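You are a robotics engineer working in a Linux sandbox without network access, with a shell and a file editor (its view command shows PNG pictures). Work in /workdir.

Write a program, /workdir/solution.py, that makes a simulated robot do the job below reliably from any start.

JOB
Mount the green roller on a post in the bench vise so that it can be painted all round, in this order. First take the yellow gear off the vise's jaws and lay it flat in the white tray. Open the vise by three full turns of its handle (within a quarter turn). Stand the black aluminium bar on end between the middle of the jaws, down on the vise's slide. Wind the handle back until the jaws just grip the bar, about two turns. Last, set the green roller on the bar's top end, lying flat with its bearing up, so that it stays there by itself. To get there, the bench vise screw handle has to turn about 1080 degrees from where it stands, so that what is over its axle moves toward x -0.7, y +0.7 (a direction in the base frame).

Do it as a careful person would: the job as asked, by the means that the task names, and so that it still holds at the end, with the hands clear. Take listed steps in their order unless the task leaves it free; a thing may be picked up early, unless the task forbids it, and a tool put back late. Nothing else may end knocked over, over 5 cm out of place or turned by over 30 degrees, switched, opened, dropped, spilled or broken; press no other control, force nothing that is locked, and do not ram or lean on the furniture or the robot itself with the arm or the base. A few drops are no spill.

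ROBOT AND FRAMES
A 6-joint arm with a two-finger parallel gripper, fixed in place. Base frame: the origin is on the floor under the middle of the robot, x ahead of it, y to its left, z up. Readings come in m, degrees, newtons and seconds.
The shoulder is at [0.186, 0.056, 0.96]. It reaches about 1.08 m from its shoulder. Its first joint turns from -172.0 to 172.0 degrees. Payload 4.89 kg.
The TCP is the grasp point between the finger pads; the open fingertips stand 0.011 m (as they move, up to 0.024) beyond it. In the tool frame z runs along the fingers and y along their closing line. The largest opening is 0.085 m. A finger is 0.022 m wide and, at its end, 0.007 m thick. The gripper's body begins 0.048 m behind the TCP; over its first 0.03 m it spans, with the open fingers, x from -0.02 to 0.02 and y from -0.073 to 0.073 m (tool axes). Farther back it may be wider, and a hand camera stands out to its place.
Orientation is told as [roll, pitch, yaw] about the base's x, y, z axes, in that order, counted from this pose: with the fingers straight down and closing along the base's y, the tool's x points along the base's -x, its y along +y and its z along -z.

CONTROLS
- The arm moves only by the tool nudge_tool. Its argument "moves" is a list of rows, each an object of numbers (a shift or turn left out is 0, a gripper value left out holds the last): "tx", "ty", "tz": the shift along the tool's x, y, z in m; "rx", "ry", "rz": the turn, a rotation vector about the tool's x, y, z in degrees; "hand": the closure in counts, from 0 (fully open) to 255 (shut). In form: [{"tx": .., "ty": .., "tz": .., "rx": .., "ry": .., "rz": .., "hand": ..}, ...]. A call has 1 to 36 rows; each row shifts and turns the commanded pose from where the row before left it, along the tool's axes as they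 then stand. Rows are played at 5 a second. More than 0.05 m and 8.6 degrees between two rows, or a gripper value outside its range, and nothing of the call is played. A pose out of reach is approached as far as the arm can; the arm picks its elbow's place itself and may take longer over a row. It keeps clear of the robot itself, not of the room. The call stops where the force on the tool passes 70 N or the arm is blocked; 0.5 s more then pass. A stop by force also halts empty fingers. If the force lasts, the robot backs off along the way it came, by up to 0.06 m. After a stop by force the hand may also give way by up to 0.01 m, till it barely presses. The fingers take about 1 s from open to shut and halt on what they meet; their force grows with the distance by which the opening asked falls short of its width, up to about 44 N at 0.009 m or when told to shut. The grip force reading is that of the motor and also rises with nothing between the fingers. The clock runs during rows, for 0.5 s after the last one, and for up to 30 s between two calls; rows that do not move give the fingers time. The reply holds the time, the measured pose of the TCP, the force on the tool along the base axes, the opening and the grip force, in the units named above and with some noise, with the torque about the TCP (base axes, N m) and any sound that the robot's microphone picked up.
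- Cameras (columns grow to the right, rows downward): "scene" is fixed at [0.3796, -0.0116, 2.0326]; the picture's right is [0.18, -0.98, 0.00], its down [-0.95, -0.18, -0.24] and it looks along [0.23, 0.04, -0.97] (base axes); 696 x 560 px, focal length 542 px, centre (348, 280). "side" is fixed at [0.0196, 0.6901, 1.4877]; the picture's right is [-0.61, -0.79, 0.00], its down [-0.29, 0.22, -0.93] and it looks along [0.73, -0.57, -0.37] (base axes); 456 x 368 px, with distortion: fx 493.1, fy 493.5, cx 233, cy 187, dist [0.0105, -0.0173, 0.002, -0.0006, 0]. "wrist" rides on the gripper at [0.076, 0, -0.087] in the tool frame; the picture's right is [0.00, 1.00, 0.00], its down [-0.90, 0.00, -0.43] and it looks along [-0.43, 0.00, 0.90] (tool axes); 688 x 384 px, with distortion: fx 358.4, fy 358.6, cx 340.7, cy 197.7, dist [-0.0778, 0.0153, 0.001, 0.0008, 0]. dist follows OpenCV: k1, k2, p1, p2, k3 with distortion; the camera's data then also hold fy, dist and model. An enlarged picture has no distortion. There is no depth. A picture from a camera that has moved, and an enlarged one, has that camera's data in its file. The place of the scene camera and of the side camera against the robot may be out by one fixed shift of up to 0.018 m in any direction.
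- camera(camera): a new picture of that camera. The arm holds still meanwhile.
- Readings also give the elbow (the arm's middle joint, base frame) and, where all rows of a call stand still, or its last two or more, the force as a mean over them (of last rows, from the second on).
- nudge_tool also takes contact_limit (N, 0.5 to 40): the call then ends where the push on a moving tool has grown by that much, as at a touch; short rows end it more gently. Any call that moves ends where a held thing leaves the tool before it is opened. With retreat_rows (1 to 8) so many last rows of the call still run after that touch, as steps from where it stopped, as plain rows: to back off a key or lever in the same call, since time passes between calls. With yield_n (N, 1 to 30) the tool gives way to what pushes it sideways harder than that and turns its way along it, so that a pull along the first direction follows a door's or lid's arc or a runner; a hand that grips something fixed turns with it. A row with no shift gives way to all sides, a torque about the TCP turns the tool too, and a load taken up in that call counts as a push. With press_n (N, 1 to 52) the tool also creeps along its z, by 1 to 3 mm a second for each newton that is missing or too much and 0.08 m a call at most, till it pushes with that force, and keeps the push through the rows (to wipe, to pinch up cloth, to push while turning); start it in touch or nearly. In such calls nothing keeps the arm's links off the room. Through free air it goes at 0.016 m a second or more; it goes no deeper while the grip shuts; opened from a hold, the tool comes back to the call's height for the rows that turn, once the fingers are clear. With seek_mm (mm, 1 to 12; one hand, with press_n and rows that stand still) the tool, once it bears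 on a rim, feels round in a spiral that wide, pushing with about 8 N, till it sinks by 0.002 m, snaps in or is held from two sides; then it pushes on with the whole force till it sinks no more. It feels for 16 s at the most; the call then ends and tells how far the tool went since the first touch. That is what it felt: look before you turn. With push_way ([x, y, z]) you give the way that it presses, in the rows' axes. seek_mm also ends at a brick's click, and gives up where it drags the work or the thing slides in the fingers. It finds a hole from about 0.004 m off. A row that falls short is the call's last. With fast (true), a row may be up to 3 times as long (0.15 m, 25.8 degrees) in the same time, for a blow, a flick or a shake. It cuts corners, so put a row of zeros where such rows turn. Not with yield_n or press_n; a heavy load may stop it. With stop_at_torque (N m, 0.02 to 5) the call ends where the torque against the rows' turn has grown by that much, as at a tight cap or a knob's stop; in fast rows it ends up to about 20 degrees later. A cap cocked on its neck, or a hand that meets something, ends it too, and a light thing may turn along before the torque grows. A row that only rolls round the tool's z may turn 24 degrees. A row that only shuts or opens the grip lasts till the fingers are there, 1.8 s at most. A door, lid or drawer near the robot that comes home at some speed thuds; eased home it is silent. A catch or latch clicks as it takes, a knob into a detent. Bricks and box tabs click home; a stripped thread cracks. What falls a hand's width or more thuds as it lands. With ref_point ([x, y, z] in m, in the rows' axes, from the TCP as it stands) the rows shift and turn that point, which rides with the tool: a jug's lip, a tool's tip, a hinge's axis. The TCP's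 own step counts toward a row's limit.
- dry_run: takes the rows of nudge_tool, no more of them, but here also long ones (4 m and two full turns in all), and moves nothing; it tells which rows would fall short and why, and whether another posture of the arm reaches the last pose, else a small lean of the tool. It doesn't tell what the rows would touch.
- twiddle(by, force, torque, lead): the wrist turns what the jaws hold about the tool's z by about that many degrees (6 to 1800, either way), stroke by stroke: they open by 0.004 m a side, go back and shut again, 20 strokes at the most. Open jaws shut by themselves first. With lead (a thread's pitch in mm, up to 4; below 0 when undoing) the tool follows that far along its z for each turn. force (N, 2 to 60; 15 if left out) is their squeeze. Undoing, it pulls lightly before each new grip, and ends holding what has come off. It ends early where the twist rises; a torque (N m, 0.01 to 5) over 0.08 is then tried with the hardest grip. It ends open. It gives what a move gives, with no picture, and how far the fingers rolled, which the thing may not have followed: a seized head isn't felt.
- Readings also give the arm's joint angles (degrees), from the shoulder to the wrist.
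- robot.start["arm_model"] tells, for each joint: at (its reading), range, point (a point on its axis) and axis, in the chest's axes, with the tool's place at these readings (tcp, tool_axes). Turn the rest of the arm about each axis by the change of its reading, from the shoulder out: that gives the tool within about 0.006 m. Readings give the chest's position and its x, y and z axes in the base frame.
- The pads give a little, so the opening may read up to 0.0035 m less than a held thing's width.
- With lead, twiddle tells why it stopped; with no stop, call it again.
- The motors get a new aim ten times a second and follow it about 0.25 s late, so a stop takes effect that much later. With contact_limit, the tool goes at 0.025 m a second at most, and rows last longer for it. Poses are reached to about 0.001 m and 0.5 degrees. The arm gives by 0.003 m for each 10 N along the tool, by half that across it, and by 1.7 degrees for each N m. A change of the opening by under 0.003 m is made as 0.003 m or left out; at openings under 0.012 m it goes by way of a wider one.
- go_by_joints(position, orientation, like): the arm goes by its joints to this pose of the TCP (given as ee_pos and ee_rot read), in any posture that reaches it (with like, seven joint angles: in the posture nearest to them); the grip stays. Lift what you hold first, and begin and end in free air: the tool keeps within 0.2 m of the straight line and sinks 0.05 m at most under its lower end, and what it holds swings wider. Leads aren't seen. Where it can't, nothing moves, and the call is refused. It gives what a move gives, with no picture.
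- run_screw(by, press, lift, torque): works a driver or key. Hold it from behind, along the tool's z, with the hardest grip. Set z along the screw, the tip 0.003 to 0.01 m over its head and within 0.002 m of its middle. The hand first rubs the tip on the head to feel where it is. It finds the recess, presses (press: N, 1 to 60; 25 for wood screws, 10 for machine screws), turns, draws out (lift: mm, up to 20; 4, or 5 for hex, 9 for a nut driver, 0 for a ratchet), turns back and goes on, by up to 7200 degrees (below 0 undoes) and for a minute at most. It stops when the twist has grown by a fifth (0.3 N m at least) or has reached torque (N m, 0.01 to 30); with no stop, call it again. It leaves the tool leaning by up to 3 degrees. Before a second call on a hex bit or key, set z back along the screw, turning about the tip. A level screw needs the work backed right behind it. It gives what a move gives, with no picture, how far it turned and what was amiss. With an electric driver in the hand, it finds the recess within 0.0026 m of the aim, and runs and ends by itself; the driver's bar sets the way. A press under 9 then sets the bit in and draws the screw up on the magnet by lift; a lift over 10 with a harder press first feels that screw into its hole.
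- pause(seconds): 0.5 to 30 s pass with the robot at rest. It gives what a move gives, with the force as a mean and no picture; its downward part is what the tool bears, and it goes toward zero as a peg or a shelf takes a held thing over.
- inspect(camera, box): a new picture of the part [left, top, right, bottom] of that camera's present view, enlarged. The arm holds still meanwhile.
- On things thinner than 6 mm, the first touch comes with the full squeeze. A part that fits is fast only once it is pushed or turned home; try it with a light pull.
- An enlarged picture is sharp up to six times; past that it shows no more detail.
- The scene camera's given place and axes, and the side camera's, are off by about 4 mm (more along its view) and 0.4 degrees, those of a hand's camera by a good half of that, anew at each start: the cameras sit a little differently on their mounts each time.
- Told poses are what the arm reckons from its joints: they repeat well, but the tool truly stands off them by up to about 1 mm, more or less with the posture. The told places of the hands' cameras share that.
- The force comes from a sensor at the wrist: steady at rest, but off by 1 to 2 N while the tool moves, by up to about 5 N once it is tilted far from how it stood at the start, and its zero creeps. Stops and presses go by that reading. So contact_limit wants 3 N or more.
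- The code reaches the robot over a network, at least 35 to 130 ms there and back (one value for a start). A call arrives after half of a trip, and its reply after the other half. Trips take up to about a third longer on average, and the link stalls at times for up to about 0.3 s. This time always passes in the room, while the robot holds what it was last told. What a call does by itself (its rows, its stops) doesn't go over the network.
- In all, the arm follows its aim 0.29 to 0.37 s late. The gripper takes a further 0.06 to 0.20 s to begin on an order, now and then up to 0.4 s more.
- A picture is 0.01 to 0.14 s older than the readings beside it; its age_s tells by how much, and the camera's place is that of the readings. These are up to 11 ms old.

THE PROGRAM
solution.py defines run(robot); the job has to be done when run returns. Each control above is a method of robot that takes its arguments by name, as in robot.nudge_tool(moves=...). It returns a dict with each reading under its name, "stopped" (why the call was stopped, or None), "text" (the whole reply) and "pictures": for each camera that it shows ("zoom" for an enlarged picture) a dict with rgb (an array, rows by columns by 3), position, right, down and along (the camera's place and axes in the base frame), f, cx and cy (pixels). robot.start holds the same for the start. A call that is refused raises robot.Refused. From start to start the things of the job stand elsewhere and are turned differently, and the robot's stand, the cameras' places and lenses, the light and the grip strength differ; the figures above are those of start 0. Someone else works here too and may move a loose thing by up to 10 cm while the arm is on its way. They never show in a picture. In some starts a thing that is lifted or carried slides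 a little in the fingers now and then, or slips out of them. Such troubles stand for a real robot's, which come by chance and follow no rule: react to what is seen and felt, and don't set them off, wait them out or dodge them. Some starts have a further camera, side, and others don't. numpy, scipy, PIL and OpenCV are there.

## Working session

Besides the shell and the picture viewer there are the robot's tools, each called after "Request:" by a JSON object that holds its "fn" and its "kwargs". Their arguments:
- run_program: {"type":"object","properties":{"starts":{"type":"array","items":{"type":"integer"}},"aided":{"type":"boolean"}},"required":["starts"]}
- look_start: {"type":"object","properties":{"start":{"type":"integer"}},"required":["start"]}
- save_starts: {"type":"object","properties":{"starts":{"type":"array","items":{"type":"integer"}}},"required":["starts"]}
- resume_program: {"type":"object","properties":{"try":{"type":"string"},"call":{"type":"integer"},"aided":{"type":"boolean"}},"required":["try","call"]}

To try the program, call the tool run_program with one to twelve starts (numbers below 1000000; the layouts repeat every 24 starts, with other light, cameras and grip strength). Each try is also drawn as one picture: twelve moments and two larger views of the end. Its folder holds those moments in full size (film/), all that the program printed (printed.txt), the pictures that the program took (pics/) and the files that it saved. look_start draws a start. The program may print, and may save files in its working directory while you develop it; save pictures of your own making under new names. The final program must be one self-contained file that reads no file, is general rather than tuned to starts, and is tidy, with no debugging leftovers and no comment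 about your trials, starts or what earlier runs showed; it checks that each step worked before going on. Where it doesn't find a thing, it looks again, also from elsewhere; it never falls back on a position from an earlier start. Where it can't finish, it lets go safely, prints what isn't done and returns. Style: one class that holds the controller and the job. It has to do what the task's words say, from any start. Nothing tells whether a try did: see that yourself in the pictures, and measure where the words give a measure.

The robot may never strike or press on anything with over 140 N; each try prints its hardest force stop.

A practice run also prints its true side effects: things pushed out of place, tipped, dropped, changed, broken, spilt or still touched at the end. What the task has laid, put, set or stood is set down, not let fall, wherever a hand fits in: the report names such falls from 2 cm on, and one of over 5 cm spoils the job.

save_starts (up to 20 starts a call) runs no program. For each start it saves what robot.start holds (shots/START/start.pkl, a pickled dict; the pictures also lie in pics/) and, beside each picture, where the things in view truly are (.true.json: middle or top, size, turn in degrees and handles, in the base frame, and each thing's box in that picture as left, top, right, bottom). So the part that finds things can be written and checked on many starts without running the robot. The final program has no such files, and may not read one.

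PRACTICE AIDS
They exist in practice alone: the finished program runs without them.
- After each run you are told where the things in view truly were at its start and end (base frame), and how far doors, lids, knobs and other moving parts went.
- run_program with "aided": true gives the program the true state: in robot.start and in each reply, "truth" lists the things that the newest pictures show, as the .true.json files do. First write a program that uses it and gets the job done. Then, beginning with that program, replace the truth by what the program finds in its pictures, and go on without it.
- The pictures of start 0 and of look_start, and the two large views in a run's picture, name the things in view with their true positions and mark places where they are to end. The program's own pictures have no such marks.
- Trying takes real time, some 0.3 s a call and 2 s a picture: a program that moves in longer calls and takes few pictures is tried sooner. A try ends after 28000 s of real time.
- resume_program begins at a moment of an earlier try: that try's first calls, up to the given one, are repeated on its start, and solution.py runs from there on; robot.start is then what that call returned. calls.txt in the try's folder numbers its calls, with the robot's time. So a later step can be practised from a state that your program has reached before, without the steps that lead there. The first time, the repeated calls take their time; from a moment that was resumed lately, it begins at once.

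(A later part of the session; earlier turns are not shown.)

```bash
cd /workdir && ls && wc -l src/*.py && cat build.sh drop.sh && cat src/a_head.py src/b_geom.py
```

```text
build.sh
dev
drop.sh
pics
runs
shots
solution.py
src
src_v015
src_v018
start0
summ.py
summ2.py
v
   86 src/a_head.py
  284 src/b_geom.py
   88 src/c_motion.py
  211 src/d_plan.py
  294 src/e_see.py
  360 src/f_job.py
 1323 total
#!/bin/bash
cd /workdir; cat src/a_head.py src/b_geom.py src/c_motion.py src/d_plan.py src/e_see.py src/f_job.py > solution.py
[ "$1" = dev ] && cat dev/logwrap.py >> solution.py
python3 -c "import ast;ast.parse(open('/workdir/solution.py').read())"
#!/bin/bash
cd /workdir; ./build.sh dev; echo -e "\nSEED, DROPS = $1, dict(gear=$2, bar=$3, roller=$4)" >> solution.py; cat dev/droptest.py >> solution.py
"""Mount the green roller on a post in the bench vise.

Poses are 4 x 4 matrices in the vise frame: its origin lies on the floor under the
middle of the fixed jaw's face, x runs along the screw toward the handle, y toward
the back of the bench and z up.  Lengths are in m and angles in degrees.
"""
import itertools

import cv2
import numpy as np
from scipy.ndimage import map_coordinates
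from scipy.optimize import least_squares
from scipy.spatial.transform import Rotation


class ViseJob:
    """The controller and the job."""

    # The arm.
    UPPER_ARM, FOREARM, SIDE_STEP, WRIST, TOOL = 0.425, 0.392, 0.134, 0.100, 0.242
    JOINTS = [0, 1, 3, 4, 5, 6]
    JOINT_LOW = np.array([-160.0, -25.0, 9.0, -60.0, 14.0, -171.0])
    JOINT_HIGH = np.array([160.0, 105.0, 152.0, 265.0, 160.0, 171.0])
    FINGERS_DOWN = np.diag([-1.0, 1.0, -1.0, 1.0])
    FULL_OPENING = 0.085
    CAMERA_AT, CAMERA_AIM = np.array([0.076, 0.0, -0.087]), np.array([-0.431, 0.0, 0.902])

    # The vise and the things.
    BENCH_Z, SLIDE_Z, AXLE_Z, JAW_Z = 0.885, 0.965, 0.970, 1.042
    PITCH, PLATE = 0.004, 0.0055
    HANDLE_X, FINGER_LAG = 0.071, 12.0
    HANDLE_LENGTH, HANDLE_RADIUS, CRANK_RADIUS = 0.140, 0.0045, 0.090
    BAR_LENGTH, BAR_WIDTH = 0.120, 0.020
    GEAR_RADIUS, GEAR_DISC, GEAR_HEIGHT, HUB_RADIUS, TOOTH_DEPTH = 0.026, 0.008, 0.018, 0.009, 0.004
    ROLLER_RADIUS, ROLLER_HEIGHT, BEARING_TOP = 0.025, 0.016, 0.0225
    BEARING_RINGS = (0.011, 0.0087, 0.006, 0.00365)
    TRAY_HALF, TRAY_HEIGHT, TRAY_FLOOR = np.array([0.065, 0.055]), 0.040, 0.004
    GOOD_FIT = {"vise": 0.42, "tray": 0.58, "gear": 0.5, "roller": 0.5, "bar": 0.38}

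    # What stands fixed round the vise, as (name, lowest corner, highest corner).
    FIXTURES = [
        ("bench", (-1.10, -0.056, 0.0), (0.055, 0.70, BENCH_Z)),
        ("vise", (-0.125, -0.055, BENCH_Z), (0.023, 0.055, 0.925)),
        ("vise", (-0.138, -0.030, 0.920), (-0.018, 0.030, 0.983)),
        ("vise", (-0.080, -0.030, 0.970), (-0.025, 0.030, 1.036)),
        ("vise", (-0.040, -0.030, 1.010), (0.0, 0.030, JAW_Z)),
        ("vise", (-0.0055, -0.045, 1.017), (0.0, 0.045, JAW_Z)),
        ("printer", (-0.396, 0.079, BENCH_Z), (-0.070, 0.55, 0.927)),
        ("printer", (-0.309, 0.074, 0.920), (-0.291, 0.10, 0.938)),
        ("printer", (-0.189, 0.074, 0.920), (-0.171, 0.10, 0.938)),
        ("printer", (-0.352, 0.096, 0.920), (-0.122, 0.38, 0.970)),
        ("printer", (-0.490, 0.230, BENCH_Z), (0.010, 0.45, 1.36)),
        ("printer", (-1.00, 0.085, BENCH_Z), (-0.541, 0.55, 1.48)),
        ("printer", (-0.550, 0.100, 1.33), (-0.470, 0.55, 1.42)),
        ("chair", (-0.75, -0.57, 0.0), (-0.31, -0.42, 0.96)),
        ("chair", (-0.75, -0.50, 0.0), (-0.28, 0.0, 0.58)),
        ("floor", (0.05, -0.15, 0.0), (0.80, 0.70, 0.68)),
        ("wall", (-1.50, -1.50, 0.0), (-1.08, 0.70, 2.5)),
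        ("wall", (-1.50, 0.60, 0.0), (1.50, 0.90, 2.5)),
    ]
    # The parts that the screw moves, with x counted from the moving jaw's face.
    SLIDING_PARTS = [
        ("vise", (-0.2175, -0.017, 0.929), (0.020, 0.017, SLIDE_Z)),
        ("vise", (0.0, -0.045, 1.017), (0.0055, 0.045, JAW_Z)),
        ("vise", (0.0, -0.030, 1.005), (0.042, 0.030, JAW_Z)),
        ("vise", (0.016, -0.030, 0.918), (0.058, 0.030, 1.010)),
        ("vise", (0.050, -0.022, 0.948), (0.084, 0.022, 0.992)),
    ]

    def __init__(self, robot):
        self.robot = robot
        self.reading = robot.start
        self.shoulder = np.add(robot.start["chest position"], robot.start["arm_model"]["point"][0])
        self.vise = np.eye(4)       # the vise frame in the base frame
        self.first_gap = 0.016      # between the jaws, before the handle is turned
        self.handle_angle = 0.0     # from hanging down, rising as the vise opens
        self.style = None           # how the hand stands to push the handle round
        self.things = {}            # name: pose of the middle of its underside (bar: of its middle)
        self.held = None            # (name, its pose in the tool frame)
        self.upset = set()          # the names of things that may no longer lie level
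        self.gear_on_hub = False    # whether the gear lies upside down
        self.post = None            # the middle of the bar's top end, once it stands
        self.vantages = []          # where the tool has stood for a look
        self.mounts = {"wrist": np.eye(4), "scene": np.eye(4)}      # corrections of the cameras' told poses
        self.random = np.random.default_rng(0)

    # ------------------------------------------------------------------ geometry

    @staticmethod
    def turn(axis, degrees):
        """Turns about x (0), y (1) or z (2); an array of angles gives a stack of poses."""
        angle = np.radians(degrees)
        pose = np.tile(np.eye(4), np.shape(angle) + (1, 1))
        i, j = (axis + 1) % 3, (axis + 2) % 3
        pose[..., i, i] = pose[..., j, j] = np.cos(angle)
        pose[..., j, i] = np.sin(angle)
        pose[..., i, j] = -np.sin(angle)
        return pose

    @staticmethod
    def shift(x=0.0, y=0.0, z=0.0):
        """A shift; arrays give a stack of poses."""
        step = np.stack(np.broadcast_arrays(x, y, z), -1)
        pose = np.tile(np.eye(4), step.shape[:-1] + (1, 1))
        pose[..., :3, 3] = step
        return pose

    def motion(self, move, spin):
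        """Poses from shifts and rotation vectors."""
        pose = self.shift(*np.moveaxis(move, -1, 0))
        pose[..., :3, :3] = Rotation.from_rotvec(spin, degrees=True).as_matrix()
        return pose

    @staticmethod
    def apply(pose, points):
        return np.asarray(points) @ np.swapaxes(pose[..., :3, :3], -1, -2) + pose[..., None, :3, 3]

    @staticmethod
    def grid(*ranges):
        """All combinations of values from the ranges, as one array for each range."""
        return np.array(list(itertools.product(*ranges)), float).T

    @staticmethod
    def wrap(degrees, period=360.0):
        return (degrees + period / 2) % period - period / 2

    @staticmethod
    def yaw(pose, axis=0):
        return np.degrees(np.arctan2(pose[..., 1, axis], pose[..., 0, axis]))

    @staticmethod
    def difference(a, b):
        """The shift and the rotation vector that lead from pose a to pose b, in a's axes."""
        step = np.linalg.inv(a) @ b
        return step[..., :3, 3], Rotation.from_matrix(step[..., :3, :3]).as_rotvec(degrees=True)

    def attitude(self, heading, tilt):
        """Level fingers that lean from straight down toward the camera's side, which faces `heading`."""
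        return self.turn(2, np.add(heading, 180.0)) @ self.turn(1, tilt) @ self.FINGERS_DOWN

    def line(self, corners, step=0.02, turn_step=6.0):
        """Poses along straight lines through the corners, without the first."""
        poses = []
        for a, b in zip(corners, corners[1:]):
            move, spin = self.difference(a, b)
            count = int(max(np.linalg.norm(move) / step, np.linalg.norm(spin) / turn_step)) + 1
            share = np.linspace(0, 1, count + 1)[1:, None]
            poses.extend(a @ self.motion(share * move, share * spin))
        return np.array(poses)

    # ---------------------------------------------------------------- kinematics

    @property
    def tool_in_base(self):
        roll, pitch, yaw = self.reading["ee_rot"]
        return (self.shift(*self.reading["ee_pos"]) @ self.turn(2, yaw) @ self.turn(1, pitch)
                @ self.turn(0, roll) @ self.FINGERS_DOWN)

    @property
    def tool(self):
        return np.linalg.inv(self.vise) @ self.tool_in_base

    @property
    def joints(self):
        return np.array(self.reading["joint angles"], float)[self.JOINTS]

    @property
    def arm_base(self):
        return np.linalg.inv(self.vise) @ self.shift(*self.shoulder)

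    def links(self, joints):
        """The frames of upper arm, forearm, first and second wrist link, and of the tool."""
        q = np.moveaxis(np.asarray(joints, float), -1, 0)
        upper = self.arm_base @ self.turn(2, q[0]) @ self.turn(1, q[1])
        fore = upper @ self.shift(z=self.UPPER_ARM) @ self.turn(1, q[2])
        wrist = fore @ self.shift(y=self.SIDE_STEP, z=self.FOREARM) @ self.turn(1, -q[3])
        hand = wrist @ self.shift(self.WRIST) @ self.turn(0, 90 - q[4])
        tool = hand @ self.shift(z=-self.TOOL) @ self.turn(2, -q[5]) @ self.FINGERS_DOWN
        return upper, fore, wrist, hand, tool

    def solve_joints(self, poses):
        """Joint angles (elbow up) for tool poses, and whether each can be reached."""
        tool = np.linalg.inv(self.arm_base) @ poses
        x, y = np.moveaxis(tool[..., :2, 3] - self.TOOL * tool[..., :2, 2], -1, 0)
        side = np.arcsin(np.minimum(self.SIDE_STEP / np.hypot(x, y), 1))
        swing = self.wrap(np.degrees(np.arctan2(y, x) - side))
        hand = self.turn(2, -swing) @ tool @ self.FINGERS_DOWN @ self.shift(z=self.TOOL)
        pitch = np.degrees(np.arctan2(hand[..., 0, 2], hand[..., 2, 2]))
        bend = np.degrees(np.arcsin(np.clip(hand[..., 1, 2], -1, 1)))
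        roll = -self.yaw(self.turn(0, bend) @ self.turn(1, -pitch) @ hand)
        ahead = hand[..., 0, 3] - self.WRIST * np.cos(np.radians(pitch))
        up = hand[..., 2, 3] + self.WRIST * np.sin(np.radians(pitch))
        a, b = self.UPPER_ARM, self.FOREARM
        elbow = np.arccos(np.clip((ahead ** 2 + up ** 2 - a * a - b * b) / (2 * a * b), -1, 1))
        lean = np.degrees(np.arctan2(ahead, up) - np.arctan2(b * np.sin(elbow), a + b * np.cos(elbow)))
        elbow = np.degrees(elbow)
        q = np.stack([swing, lean, elbow, (lean + elbow - pitch + 76) % 360 - 76, bend + 90, roll], -1)
        return q, ((q > self.JOINT_LOW) & (q < self.JOINT_HIGH)).all(-1) & (self.off_mast(q) > 0)

    def off_mast(self, joints):
        """How far the first joint may swing before the arm meets the mast on its stand, or the mast's head."""
        swing, lean, elbow = np.moveaxis(joints[..., :3], -1, 0)
        wrist = self.UPPER_ARM * np.cos(np.radians(lean)) + self.FOREARM * np.cos(np.radians(lean + elbow))
        least = np.maximum(np.interp(lean, (25, 30, 40, 45, 50, 60), (-107, -110, -114, -119, -127, -148)),
                           np.interp(wrist, (0.49, 0.53, 0.62), (-150, -85, -65)))
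        return np.minimum(swing - least, np.interp(lean, (-20, -10, 20), (75, 87, 124)) - swing)

    def strain(self, joints):
        """A cost that rises as joints near their limits."""
        spare = np.concatenate([joints - self.JOINT_LOW, self.JOINT_HIGH - joints, self.off_mast(joints)[..., None]], -1)
        return 2 * np.exp(-spare.clip(0) / 6).sum(-1)

    # ---------------------------------------------------------------- collisions

    def gap_at(self, handle_angle):
        return self.first_gap + self.PITCH * handle_angle / 360

    @property
    def jaw_gap(self):
        return self.gap_at(self.handle_angle)

    @staticmethod
    def beads(rods):
        """Rows of (x, y, z, radius) that fill rods given as (end, end, radius)."""
        rows = []
        for a, b, radius in rods:
            count = int(np.linalg.norm(np.subtract(b, a)) / max(1.2 * radius, 0.006)) + 2
            rows.append(np.c_[np.linspace(a, b, count), np.full(count, radius)])
        return np.vstack(rows)

    @staticmethod
    def fingertip(opening):
        """How far the fingertips stand beyond the TCP."""
        return 0.024 - 0.013 * ((opening - 0.009) / 0.076) ** 2

    def hand_beads(self, opening):
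        """The fingers, their links, the body and the camera, in the tool frame."""
        y, tip = opening / 2, self.fingertip(opening)
        knuckle = (0.056 + min(0.007, 0.16 * opening), -0.064 - 0.3 * opening)
        rods = [((x, y + 0.0035, tip - 0.0035), (x, y + 0.0035, tip - 0.034), 0.0035)
                for x in (-0.0075, 0, 0.0075)]
        for s in (-1, 1):
            rods += [((0.0045 * s, y + 0.0095, tip - 0.010), (0.0045 * s, y + 0.0095, tip - 0.036), 0.0035),
                     ((0.008 * s, y + 0.008, tip - 0.046), (0.008 * s, y + 0.022, tip - 0.054), 0.0075),
                     ((0.007 * s, y + 0.022, tip - 0.054), (0.007 * s, *knuckle), 0.008),
                     ((0.013 * s, y + 0.007, tip - 0.044), (0.013 * s, 0.013, -0.080), 0.007)]
        rods += [((0, *knuckle), (0, 0.030, -0.095), 0.012), ((0, 0.012, -0.064), (0, 0.024, -0.085), 0.017)]
        finger = self.beads(rods)
        body = self.beads([((0, 0, -0.125), (0, 0, -0.20), 0.046),
                           ((-0.048, -0.022, -0.089), (-0.048, 0.022, -0.089), 0.011),
                           ((-0.045, -0.020, -0.113), (-0.045, 0.020, -0.113), 0.016),
                           ((0.081, -0.005, -0.100), (0.081, 0.005, -0.100), 0.024)])
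        return np.vstack([finger, finger * (1, -1, 1, 1), body])

    def disc(self, name):
        """The radius of the gear or the roller, and the heights of its rim's lower and upper edge."""
        if name == "roller":
            return self.ROLLER_RADIUS, 0.0, self.ROLLER_HEIGHT
        low = (self.GEAR_HEIGHT - self.GEAR_DISC) * self.gear_on_hub
        return self.GEAR_RADIUS, low, low + self.GEAR_DISC

    def width(self, name):
        """The width of a thing where it is gripped: the gear is taken by its hub, if that is on top."""
        if name == "bar":
            return self.BAR_WIDTH
        return 2 * (self.HUB_RADIUS if name == "gear" and not self.gear_on_hub else self.disc(name)[0])

    def thing_beads(self, name):
        if name == "bar":
            end = self.BAR_LENGTH / 2 - 0.005
            return self.beads([((-end, y, z), (end, y, z), 0.006)
                               for y in (-0.005, 0.005) for z in (-0.005, 0.005)])
        radius, low, high = self.disc(name)
        half = (high - low) / 2
        ring = self.apply(self.turn(2, np.arange(0, 360, 20)), [(radius - half, 0, low + half)])[:, 0]
        return np.c_[np.vstack([ring, (0, 0, half)]), np.full(len(ring) + 1, half)]

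    def arm_beads(self, frames):
        """The beads of each arm link for the frames that `links` gives, with room to spare."""
        side = self.SIDE_STEP
        shapes = [[((0, side, 0.1), (0, side, self.UPPER_ARM), 0.072)],
                  [((0, side, 0), (0, 0, 0), 0.075), ((0, 0.007, 0), (0, 0.007, self.FOREARM), 0.058)],
                  [((0, -side - 0.01, 0), (0, 0, 0), 0.06), ((-0.02, 0, 0), (self.WRIST, 0, 0), 0.06)],
                  [((0, 0, 0.02), (0, 0, -0.06), 0.058)]]
        return [self.place(frame, self.beads(rods)) for frame, rods in zip(frames, shapes)]

    def place(self, poses, beads):
        points = self.apply(poses, beads[:, :3])
        return np.concatenate([points, np.broadcast_to(beads[:, 3:], points.shape[:-1] + (1,))], -1)

    def obstacles(self, skip=()):
        """Boxes as (pose, lowest corner, highest corner)."""
        boxes = [(name, np.eye(4), low, high) for name, low, high in self.FIXTURES]
        boxes += [(name, self.shift(self.jaw_gap), low, high) for name, low, high in self.SLIDING_PARTS]
        handle = self.shift(self.jaw_gap + self.HANDLE_X, 0, self.AXLE_Z) @ self.turn(0, self.handle_angle)
        boxes.append(("handle", handle, (-0.008, -0.008, -self.HANDLE_LENGTH - 0.005), (0.008, 0.008, 0.025)))
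        for name, pose in self.things.items():
            if name == "tray":
                (x, y), top, wall = self.TRAY_HALF, self.TRAY_HEIGHT, 0.004
                boxes += [(name, pose @ self.turn(2, angle), (a - wall, -b, 0), (a, b, top))
                          for angle, a, b in ((0, x, y), (90, y, x), (180, x, y), (270, y, x))]
            elif name == "bar":
                half = np.array([self.BAR_LENGTH, self.BAR_WIDTH, self.BAR_WIDTH]) / 2
                boxes.append((name, pose, -half, half))
            else:
                radius, _, top = self.disc(name)
                boxes += [(name, pose @ self.turn(2, angle), (-radius, -0.42 * radius, 0), (radius, 0.42 * radius, top))
                          for angle in (0, 45, 90, 135)]
                boxes.append((name, pose, (-0.01, -0.01, 0), (0.01, 0.01, self.BEARING_TOP)))
        return [box[1:] for box in boxes if box[0] not in skip]

    def overhangs(self, beads, skip):
        """For each obstacle, how far the beads' middles lie outside it along each of its axes, and its top."""
        points = np.ascontiguousarray(beads.reshape(-1, 4)[:, :3].T, np.float32)
        for pose, low, high in self.obstacles(skip):
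            axes, half = pose[:3, :3], np.subtract(high, low) / 2
            middle = np.add(low, high) / 2 + pose[:3, 3] @ axes
            outside = np.float32(axes.T) @ points
            outside -= np.float32(middle[:, None])
            np.abs(outside, out=outside)
            outside -= np.float32(half[:, None])
            yield np.maximum(outside, 0, out=outside), axes, axes[2] @ middle + np.abs(axes[2]) @ half

    def distance(self, beads, skip=()):
        """How far each set of beads stays from the obstacles."""
        squares = np.inf
        for outside, _, _ in self.overhangs(beads, skip):
            squares = np.minimum(squares, np.einsum("ij,ij->j", outside, outside))
        return (np.sqrt(squares).reshape(beads.shape[:-1]) - beads[..., 3]).min(-1)

    def rise_needed(self, beads, skip=()):
        """How far each set of beads must be raised to pass over what lies below or just beside it."""
        heights, radii = beads.reshape(-1, 4)[:, 2:].T
        ground = np.zeros(len(heights))
        for outside, axes, top in self.overhangs(beads, skip):
            aside = np.linalg.norm(outside[np.abs(axes[2]) < 0.1], axis=0)
            ground[(aside < radii + 0.007) & (ground < top)] = top
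        return (ground + radii - heights).reshape(beads.shape[:-1]).max(-1)

    def clearance(self, joints, opening, held=None, skip=()):
        """How far arm, hand and load stay from the room and from the robot's own body."""
        frames = self.links(joints)
        hand = self.hand_beads(opening)
        if held:
            hand = np.vstack([hand, self.place(held[1], self.thing_beads(held[0]))])
            skip = (*skip, held[0])
        arm = self.arm_beads(frames)
        room = self.distance(np.concatenate([*arm, self.place(frames[-1], hand)], -2), skip)
        ball = self.place(frames[-1], np.array([(0, 0, -0.045, 0.085), (0.07, 0, -0.10, 0.035)]))
        column = self.place(self.arm_base + 0 * frames[0], self.beads([((0, 0, 0), (0, 0, -0.3), 0.12)]))
        body = np.concatenate([arm[0], arm[1], column], -2)
        apart = np.linalg.norm(ball[..., :, None, :3] - body[..., None, :, :3], axis=-1)
        own = (apart - ball[..., :, None, 3] - body[..., None, :, 3]).min((-1, -2))
        return np.minimum(room, own + 0.02)

    def room_at(self, poses, opening, held=None, skip=()):
        """The clearance at tool poses; -1 where they are out of reach."""
        joints, reached = self.solve_joints(poses)
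        room = np.full(reached.shape, -1.0)
        if reached.any():
            room[reached] = self.clearance(joints[reached], opening, held, skip)
        return room

    def room_along(self, poses, opening, held=None, skip=()):
        """The least clearance along a path; -1 if the arm cannot follow it smoothly."""
        joints, reached = self.solve_joints(poses)
        if not reached.all() or (len(poses) > 1 and np.abs(np.diff(joints, axis=0)).max() > 30):
            return -1.0
        return self.clearance(joints, opening, held, skip).min()
```

```bash
cd /workdir && cat src/c_motion.py src/d_plan.py
```

```text
    # -------------------------------------------------------------------- motion

    @property
    def opening(self):
        return float(np.clip(self.reading["finger_gap"], 0, self.FULL_OPENING))

    def play(self, poses, **options):
        """Lead the tool through the poses; gives the reason if it was stopped."""
        for first in range(0, len(poses), 36):
            part = np.concatenate([[self.tool], poses[first:first + 36]])
            steps = np.hstack(self.difference(part[:-1], part[1:]))
            rows = [dict(zip(("tx", "ty", "tz", "rx", "ry", "rz"), map(float, step))) for step in steps]
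            self.reading = self.robot.nudge_tool(moves=rows, **options)
            if self.reading["stopped"]:
                return self.reading["stopped"]
            move, spin = self.difference(self.tool, part[-1])
            if np.linalg.norm(move) > 0.006 or np.linalg.norm(spin) > 2.5:
                return "the arm fell short"
        return None

    def move(self, *corners, step=0.02, **options):
        return self.play(self.line([self.tool, *corners], step), **options)

    def set_hand(self, opening):
        counts = int(round(255 * (1 - np.clip(opening / self.FULL_OPENING, 0, 1))))
        self.reading = self.robot.nudge_tool(moves=[{"hand": counts}, {"hand": counts}])

    def joint_path(self, corners, step, turn_step):
        """Joint angles along straight lines in joint space, with short steps of the tool."""
        path = []
        for a, b in zip(corners, corners[1:]):
            poses = self.links(np.linspace(a, b, 21))[-1]
            move, spin = (np.linalg.norm(part, axis=1).max() for part in self.difference(poses[:-1], poses[1:]))
            count = int(20 * max(move / step, spin / turn_step)) + 1
            path.extend(np.linspace(a, b, count + 1)[1:])

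    def route(self, goal):
        """Corners in joint space that lead through free air to the goal, found by growing ways from both ends."""
        ends = np.array([self.joints, goal])
        tips = self.links(ends)[-1][:, :3, 3]
        spare = self.clearance(ends, self.opening, self.held) - 0.003
        least_swing = min(2.0, self.off_mast(ends).min() - 1)
        margin = 0.03

        def free(a, b):
            path = self.joint_path([a, b], 0.015, 6.0)
            away = np.linalg.norm(self.links(path)[-1][:, None, :3, 3] - tips, axis=-1)
            needed = np.minimum(margin, (spare + 0.15 * away).min(1))
            return (self.off_mast(path).min() > least_swing
                    and (self.clearance(path, self.opening, self.held) > needed).all())

        def shorten(corners):
            reach = next(k for k in range(len(corners) - 1, 0, -1) if k == 1 or free(corners[0], corners[k]))
            return [corners[0]] + (shorten(corners[reach:]) if reach < len(corners) - 1 else [corners[-1]])

        if free(*ends):
            return list(ends)
        trees = [[ends[0]]], [[ends[1]]]
        for attempt in range(2000):
            margin = np.interp(attempt, (200, 800), (0.03, 0.01))
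            own, other = trees[attempt % 2], trees[1 - attempt % 2]
            via = own[self.random.integers(len(own))][-1]
            via = via + self.random.uniform(0, 0.6) * (other[0][0] - via) - (0, self.random.uniform(0, 20), 0, 0, 0, 0)
            via = via + self.random.normal(0, self.random.uniform(0, min(40, attempt)), 6) * (0.5, 0.5, 1, 1, 1, 1)
            via = np.clip(via, self.JOINT_LOW, self.JOINT_HIGH)
            ways = [min(tree, key=lambda way: np.abs(way[-1] - via).sum()) for tree in trees]
            joined = [free(way[-1], via) for way in ways]
            if all(joined):
                return shorten(ways[0] + [via] + ways[1][::-1])
            for tree, way in itertools.compress(zip(trees, ways), joined):
                tree.append(way + [via])
        raise RuntimeError("found no free way for the arm")

    def free_path(self, pose):
        """Tool poses that lead through free air to the pose."""
        goal, reached = self.solve_joints(pose)
        if not reached:
            raise RuntimeError("a pose is out of reach")
        return self.links(self.joint_path(self.route(goal), 0.04, 7.5))[-1]

    def travel(self, pose):
        for _ in range(3):
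            stopped = self.play(self.free_path(pose))
            if not stopped:
                return
        raise RuntimeError(f"the arm did not get through ({stopped})")

    # ------------------------------------------------------------ grips and ways

    def grip_opening(self, name, spare):
        return min(self.width(name) + 2 * spare, self.FULL_OPENING)

    def pinch(self, name, point, heading, tilt, roll=0.0):
        """Tool poses whose pads close round `point` with their lowest corner level with it."""
        tip, lean = self.fingertip(self.width(name)), np.radians(tilt)
        drop = tip * np.cos(lean) + 0.011 * np.abs(np.sin(lean))
        ahead = (tip - 0.005) * np.sin(lean) - 0.006 * np.clip(np.divide(tilt, 45), -1, 1) * np.cos(lean)
        return (self.shift(*np.moveaxis(point, -1, 0)) @ self.turn(2, heading) @ self.turn(0, roll)
                @ self.shift(-ahead, 0, drop) @ self.attitude(0, tilt))

    def viewpoint(self, pose, point, distance=0.23):
        """Tool poses, turned like `pose`, from which the hand's camera looks at the point."""
        ahead = self.CAMERA_AT + np.multiply.outer(distance, self.CAMERA_AIM)
        return self.shift(*point) @ self.shift(*-pose[..., :3, 3].T) @ pose @ self.shift(*-ahead.T)

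    def carry_path(self, start, end, held, spin):
        """A low way for a load between two tool poses, on which it turns by `spin` about the vertical.

        The load goes along a straight line as seen from above, and no higher than it must.
        """
        name, grip = held
        first, last = (start @ grip)[:3, 3], (end @ grip)[:3, 3]
        tip_over = self.difference(start, self.turn(2, -spin) @ end)[1]
        count = int(max(np.linalg.norm(last - first) / 0.02, (abs(spin) + np.linalg.norm(tip_over)) / 6)) + 3
        share = np.linspace(0, 1, count)[:, None]
        poses = np.tile(np.eye(4), (count, 1, 1))
        poses[:, :3, :3] = start[:3, :3] @ Rotation.from_rotvec(share * tip_over, degrees=True).as_matrix()
        poses = self.turn(2, share[:, 0] * spin) @ poses
        poses[:, :3, 3] = first + share * (last - first) - (poses @ grip)[:, :3, 3]
        beads = np.vstack([self.hand_beads(self.width(name)), self.place(grip, self.thing_beads(name))])
        height = poses[:, 2, 3] + self.rise_needed(self.place(poses, beads), (name,)) + 0.016
        steps = np.abs(np.arange(count) - np.arange(count)[:, None])
        poses[:, 2, 3] = (height - 0.018 * np.maximum(steps - 1, 0)).max(1)
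        return poses

    def way(self, start, end, held):
        """The carry path that turns the short way round if it can, else the long way, or None."""
        spin = self.wrap(self.yaw(end, 1) - self.yaw(start, 1))
        lift, opening = self.shift(z=0.004), self.width(held[0])
        for spin in (spin, spin - np.copysign(360, spin))[:1 + (abs(spin) > 60)]:
            path = self.carry_path(start, end, held, spin)
            rise, fall = self.line([path[0], lift @ start], 0.008), self.line([path[-1], lift @ end], 0.008)
            if (self.room_along(path, opening, held) > 0.004 and self.room_along(fall, opening, held) > 0.0003
                    and self.room_along(rise, opening, held, tuple(self.things)) > 0.0003):
                return path
        return None

    def rate(self, poses, name, spare):
        """The cost of standing at tool poses with the fingers round a thing: infinite if they cannot."""
        opening = self.grip_opening(name, spare)
        room = self.room_at(poses, opening, skip=(name, "bench"))
        fits = room > 0.001
        for lift, needed in ((0.0, 0.0), (0.015, 0.001), (0.035, 0.001)):
            fits[fits] = self.room_at(self.shift(z=lift) @ poses[fits], opening, skip=(name,)) > needed
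        cost = 4 * np.exp(-room.clip(0) / 0.004) + self.strain(self.solve_joints(poses)[0])
        return np.where(fits, cost, np.inf)

    def rate_grasps(self, poses, name):
        """The cost of grasps, with that of the look at the thing that goes before."""
        cost = self.rate(poses, name, 0.003)
        fits = np.isfinite(cost)
        views = self.viewpoint(poses[fits], self.things[name][:3, 3])
        fits[fits] = self.room_at(views, self.FULL_OPENING) > 0.010
        steepness = -(poses[:, 2, :3] @ self.CAMERA_AIM)
        return np.where(fits, cost + 3 * (1 - steepness), np.inf)

    def choose(self, name, costs, grasps, releases):
        """The cheapest grasp and release that have a way between them, or None."""
        wrist_travel = np.abs(self.solve_joints(grasps)[0] - self.solve_joints(releases)[0])[:, 3:].sum(1)
        for index in np.argsort(costs + wrist_travel / 120)[:min(150, np.isfinite(costs).sum())]:
            grasp, release = grasps[index], releases[index]
            if self.way(grasp, release, (name, np.linalg.inv(grasp) @ self.things[name])) is not None:
                return grasp, release
        return None

    def plan_disc(self, name, spots, spot_costs):
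        """How to take the gear or the roller so that it can be laid flat at one of the spots."""
        lift = np.array([0, 0, self.GEAR_DISC + 0.001 if name == "gear" else 0.002])
        headings = np.arange(0, 360, 7.5)
        options = []
        for tilt in (-46, -41, -35, -28, -20, -10, 0, 10, 20, 28, 35, 41, 46, 51, 56, 61):
            grasps = self.things[name] @ self.pinch(name, lift, headings, tilt)
            releases = self.pinch(name, spots[:, None] + lift, headings, tilt).reshape(-1, 4, 4)
            take = self.rate_grasps(grasps, name)
            leave = self.rate(releases, name, 0.004) + np.repeat(spot_costs, len(headings))
            i, j = np.array(list(itertools.product(np.argsort(take)[:24:3], np.argsort(leave)[:6]))).T
            options.append((take[i] + leave[j] + abs(tilt) / 60, grasps[i], releases[j]))
        return self.choose(name, *map(np.concatenate, zip(*options)))

    def spots(self, name):
        """Places for the roller on the post or for the gear in the tray, where those near a wall cost more."""
        if name == "roller":
            return self.post[None], np.zeros(1)
        free = self.TRAY_HALF - self.GEAR_RADIUS - 0.012
        shares = np.array(list(itertools.product((-1, -0.5, 0, 0.5, 1), repeat=2)))
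        spots = np.c_[shares * free, np.full(len(shares), self.TRAY_FLOOR)]
        return self.apply(self.things["tray"], spots), 1.5 * (shares ** 2).sum(1)

    def free_spots(self, name):
        """The most open places on the bench for the gear or the roller, and their costs."""
        poses, costs = (part[::24] for part in self.parking_places(name))
        best = np.argsort(costs)[:6]
        return poses[best, :3, 3], costs[best]

    def bar_grasps(self, offsets, tilts, heights, rolls=(0,)):
        """Grasps of the lying bar, the bar's pose for each with x toward its far end, and their costs."""
        bar = self.things["bar"]
        end, facing, offset, tilt, height, roll = np.array(list(itertools.product(
            (0, 180), (0, 180), offsets, tilts, heights, rolls))).T
        lying = self.shift(*bar[:3, 3]) @ self.turn(2, self.yaw(bar) + end)
        points = (lying @ self.shift(-offset, 0, height - self.BAR_WIDTH / 2))[:, :3, 3]
        poses = self.pinch("bar", points, self.yaw(lying) + facing, tilt, roll)
        return poses, lying, self.rate_grasps(poses, "bar") + 200 * height + np.abs(roll) / 8

    def standing_bar(self, heading):
        """The bar's pose on the slide, its x axis down and its z axis toward `heading`."""
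        middle = self.shift(self.jaw_gap / 2, 0, self.SLIDE_Z + self.BAR_LENGTH / 2)
        return middle @ self.turn(2, heading) @ self.turn(1, 90)

    def plan_bar(self):
        """How to take the lying bar by one end so that it can be stood between the jaws."""
        grasps, lying, take = self.bar_grasps((0.032, 0.042), np.arange(-50, 61, 10), (0.002, 0.006))
        options = []
        for heading, across in ((90, 0), (270, 0), (0, 2), (180, 2)):
            releases = self.standing_bar(heading) @ np.linalg.inv(lying) @ grasps
            options.append((take + self.rate(releases, "bar", 0.006) + across, grasps, releases))
        return self.choose("bar", *map(np.concatenate, zip(*options)))

    def plan_bar_shift(self):
        """How to draw the bar out to an open part of the bench, from where it can be stood up."""
        bar = self.things["bar"]
        grasps, _, take = self.bar_grasps((0.0, 0.025, 0.048), (-30, -15, 0, 15, 30, 45), (0.003, 0.008, 0.012),
                                          (-20, -13, -7, 0, 7, 13, 20))
        goals = [self.shift(x, y, bar[2, 3]) @ self.turn(2, self.yaw(bar) + spin)
                 for x in (-0.30, -0.34, -0.38) for y in (0.0, -0.015) for spin in (0, -25, 25, -50, 50, -75, 75)]
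        effort = [np.linalg.norm(move) / 0.1 + abs(spin[2]) / 40
                  for move, spin in (self.difference(bar, goal) for goal in goals)]
        for index in np.argsort(effort):
            goal = goals[index]
            if self.distance(self.place(goal, self.thing_beads("bar")), ("bar", "bench")) < 0.015:
                continue
            self.things["bar"] = goal
            useful = self.plan_bar() is not None
            self.things["bar"] = bar
            releases = goal @ np.linalg.inv(bar) @ grasps
            for best in np.argsort(take)[:min(40, np.isfinite(take).sum()) * useful]:
                track = self.shift(z=0.004) @ self.line([grasps[best], releases[best]], 0.008)
                if (self.room_along(track, self.BAR_WIDTH, ("bar", np.linalg.inv(grasps[best]) @ bar)) > 0.0005
                        and np.isfinite(self.rate(releases[best:best + 1], "bar", 0.004)[0])):
                    return grasps[best], releases[best]
        return None

    def goals(self, name):
        """The poses in which a thing is where the job wants it, and their costs."""
        if name == "bar":
            return self.standing_bar(np.array([90, 270, 0, 180])), np.array([0, 0, 2, 2])
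        spots, costs = self.spots(name)
        spins = self.turn(2, np.arange(0, 360, 7.5))
        return (self.shift(*spots.T)[:, None] @ spins).reshape(-1, 4, 4), np.repeat(costs, len(spins))

    def parking_places(self, name):
        """Poses on the open bench in which a thing can be laid aside, and their costs."""
        x, y, spin = self.grid(np.arange(-0.28, -0.50, -0.03), (-0.01, 0.01, 0.03), range(0, 360, 15))
        poses = self.shift(x, y, self.BENCH_Z + self.BAR_WIDTH / 2 * (name == "bar")) @ self.turn(2, spin)
        room = self.distance(self.place(poses, self.thing_beads(name)), (name, "bench"))
        return poses, np.where(room > 0.01, 10 * np.exp(-room.clip(0) / 0.02), np.inf)

    def plan_release(self, goals, costs):
        """The way that brings the load to the best of the goals, and the tool's pose there; or None."""
        name, grip = self.held
        releases = goals @ np.linalg.inv(grip)
        move, spin = (np.linalg.norm(part, axis=1) for part in self.difference(self.tool, releases))
        costs = costs + self.rate(releases, name, 0.004) + move / 0.1 + spin / 20
        releases = releases[np.argsort(costs)[:min(60, np.isfinite(costs).sum())]]
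        for release in releases:
            path = self.way(self.tool, release, self.held)
            if path is not None:
                return path, release
        for release in releases:
            above = self.way(release, release, self.held)
            if above is not None:
                return self.free_path(above[-1]), release
        return None

    def crank_poses(self, style, angles, back=0.0):
        """Tool poses that put the shut fingertips just through the plane in which the handle turns.

        The style is (heading, sway, tilt, roll); the sway keeps the wrist on a narrower round than the fingers.
        """
        heading, sway, tilt, roll = style
        across, down = np.sin(np.radians(angles)), np.cos(np.radians(angles))
        attitude = self.attitude(180 + heading - sway * across, tilt) @ self.turn(2, roll)
        crossing = self.shift(self.gap_at(angles) + self.HANDLE_X + back, self.CRANK_RADIUS * across,
                              self.AXLE_Z - self.CRANK_RADIUS * down)
        return crossing @ attitude @ self.shift(z=0.013 / np.abs(attitude[..., 0, 2]) - self.fingertip(0))

    def plan_crank(self):
        """The style, near to square on and far from the arm's limits, in which the fingers go round the axle."""
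        styles = np.array(list(itertools.product(range(-48, 49, 8), (0, 10, 20), range(52, 109, 8), (0, 90, -90, 180))))
        angles, backs = np.r_[0:361:15, 720:1081:15], np.repeat((0.0, 0.04), 25)
        rings = self.crank_poses(styles.T[..., None], angles, backs)
        joints, reached = self.solve_joints(rings)
        cost = (np.hypot(styles[:, 0], styles[:, 2] - 76) / 20 + styles[:, 1] / 20 + np.abs(styles[:, 3]) / 300
                + self.strain(joints).max(1))
        for index in np.argsort(np.where(reached.all(1), cost, np.inf))[:reached.all(1).sum()]:
            if self.room_along(rings[index], 0.0, skip=("handle",)) > 0.008:
                return styles[index]
        raise RuntimeError("the hand cannot go round the handle's axle")
```

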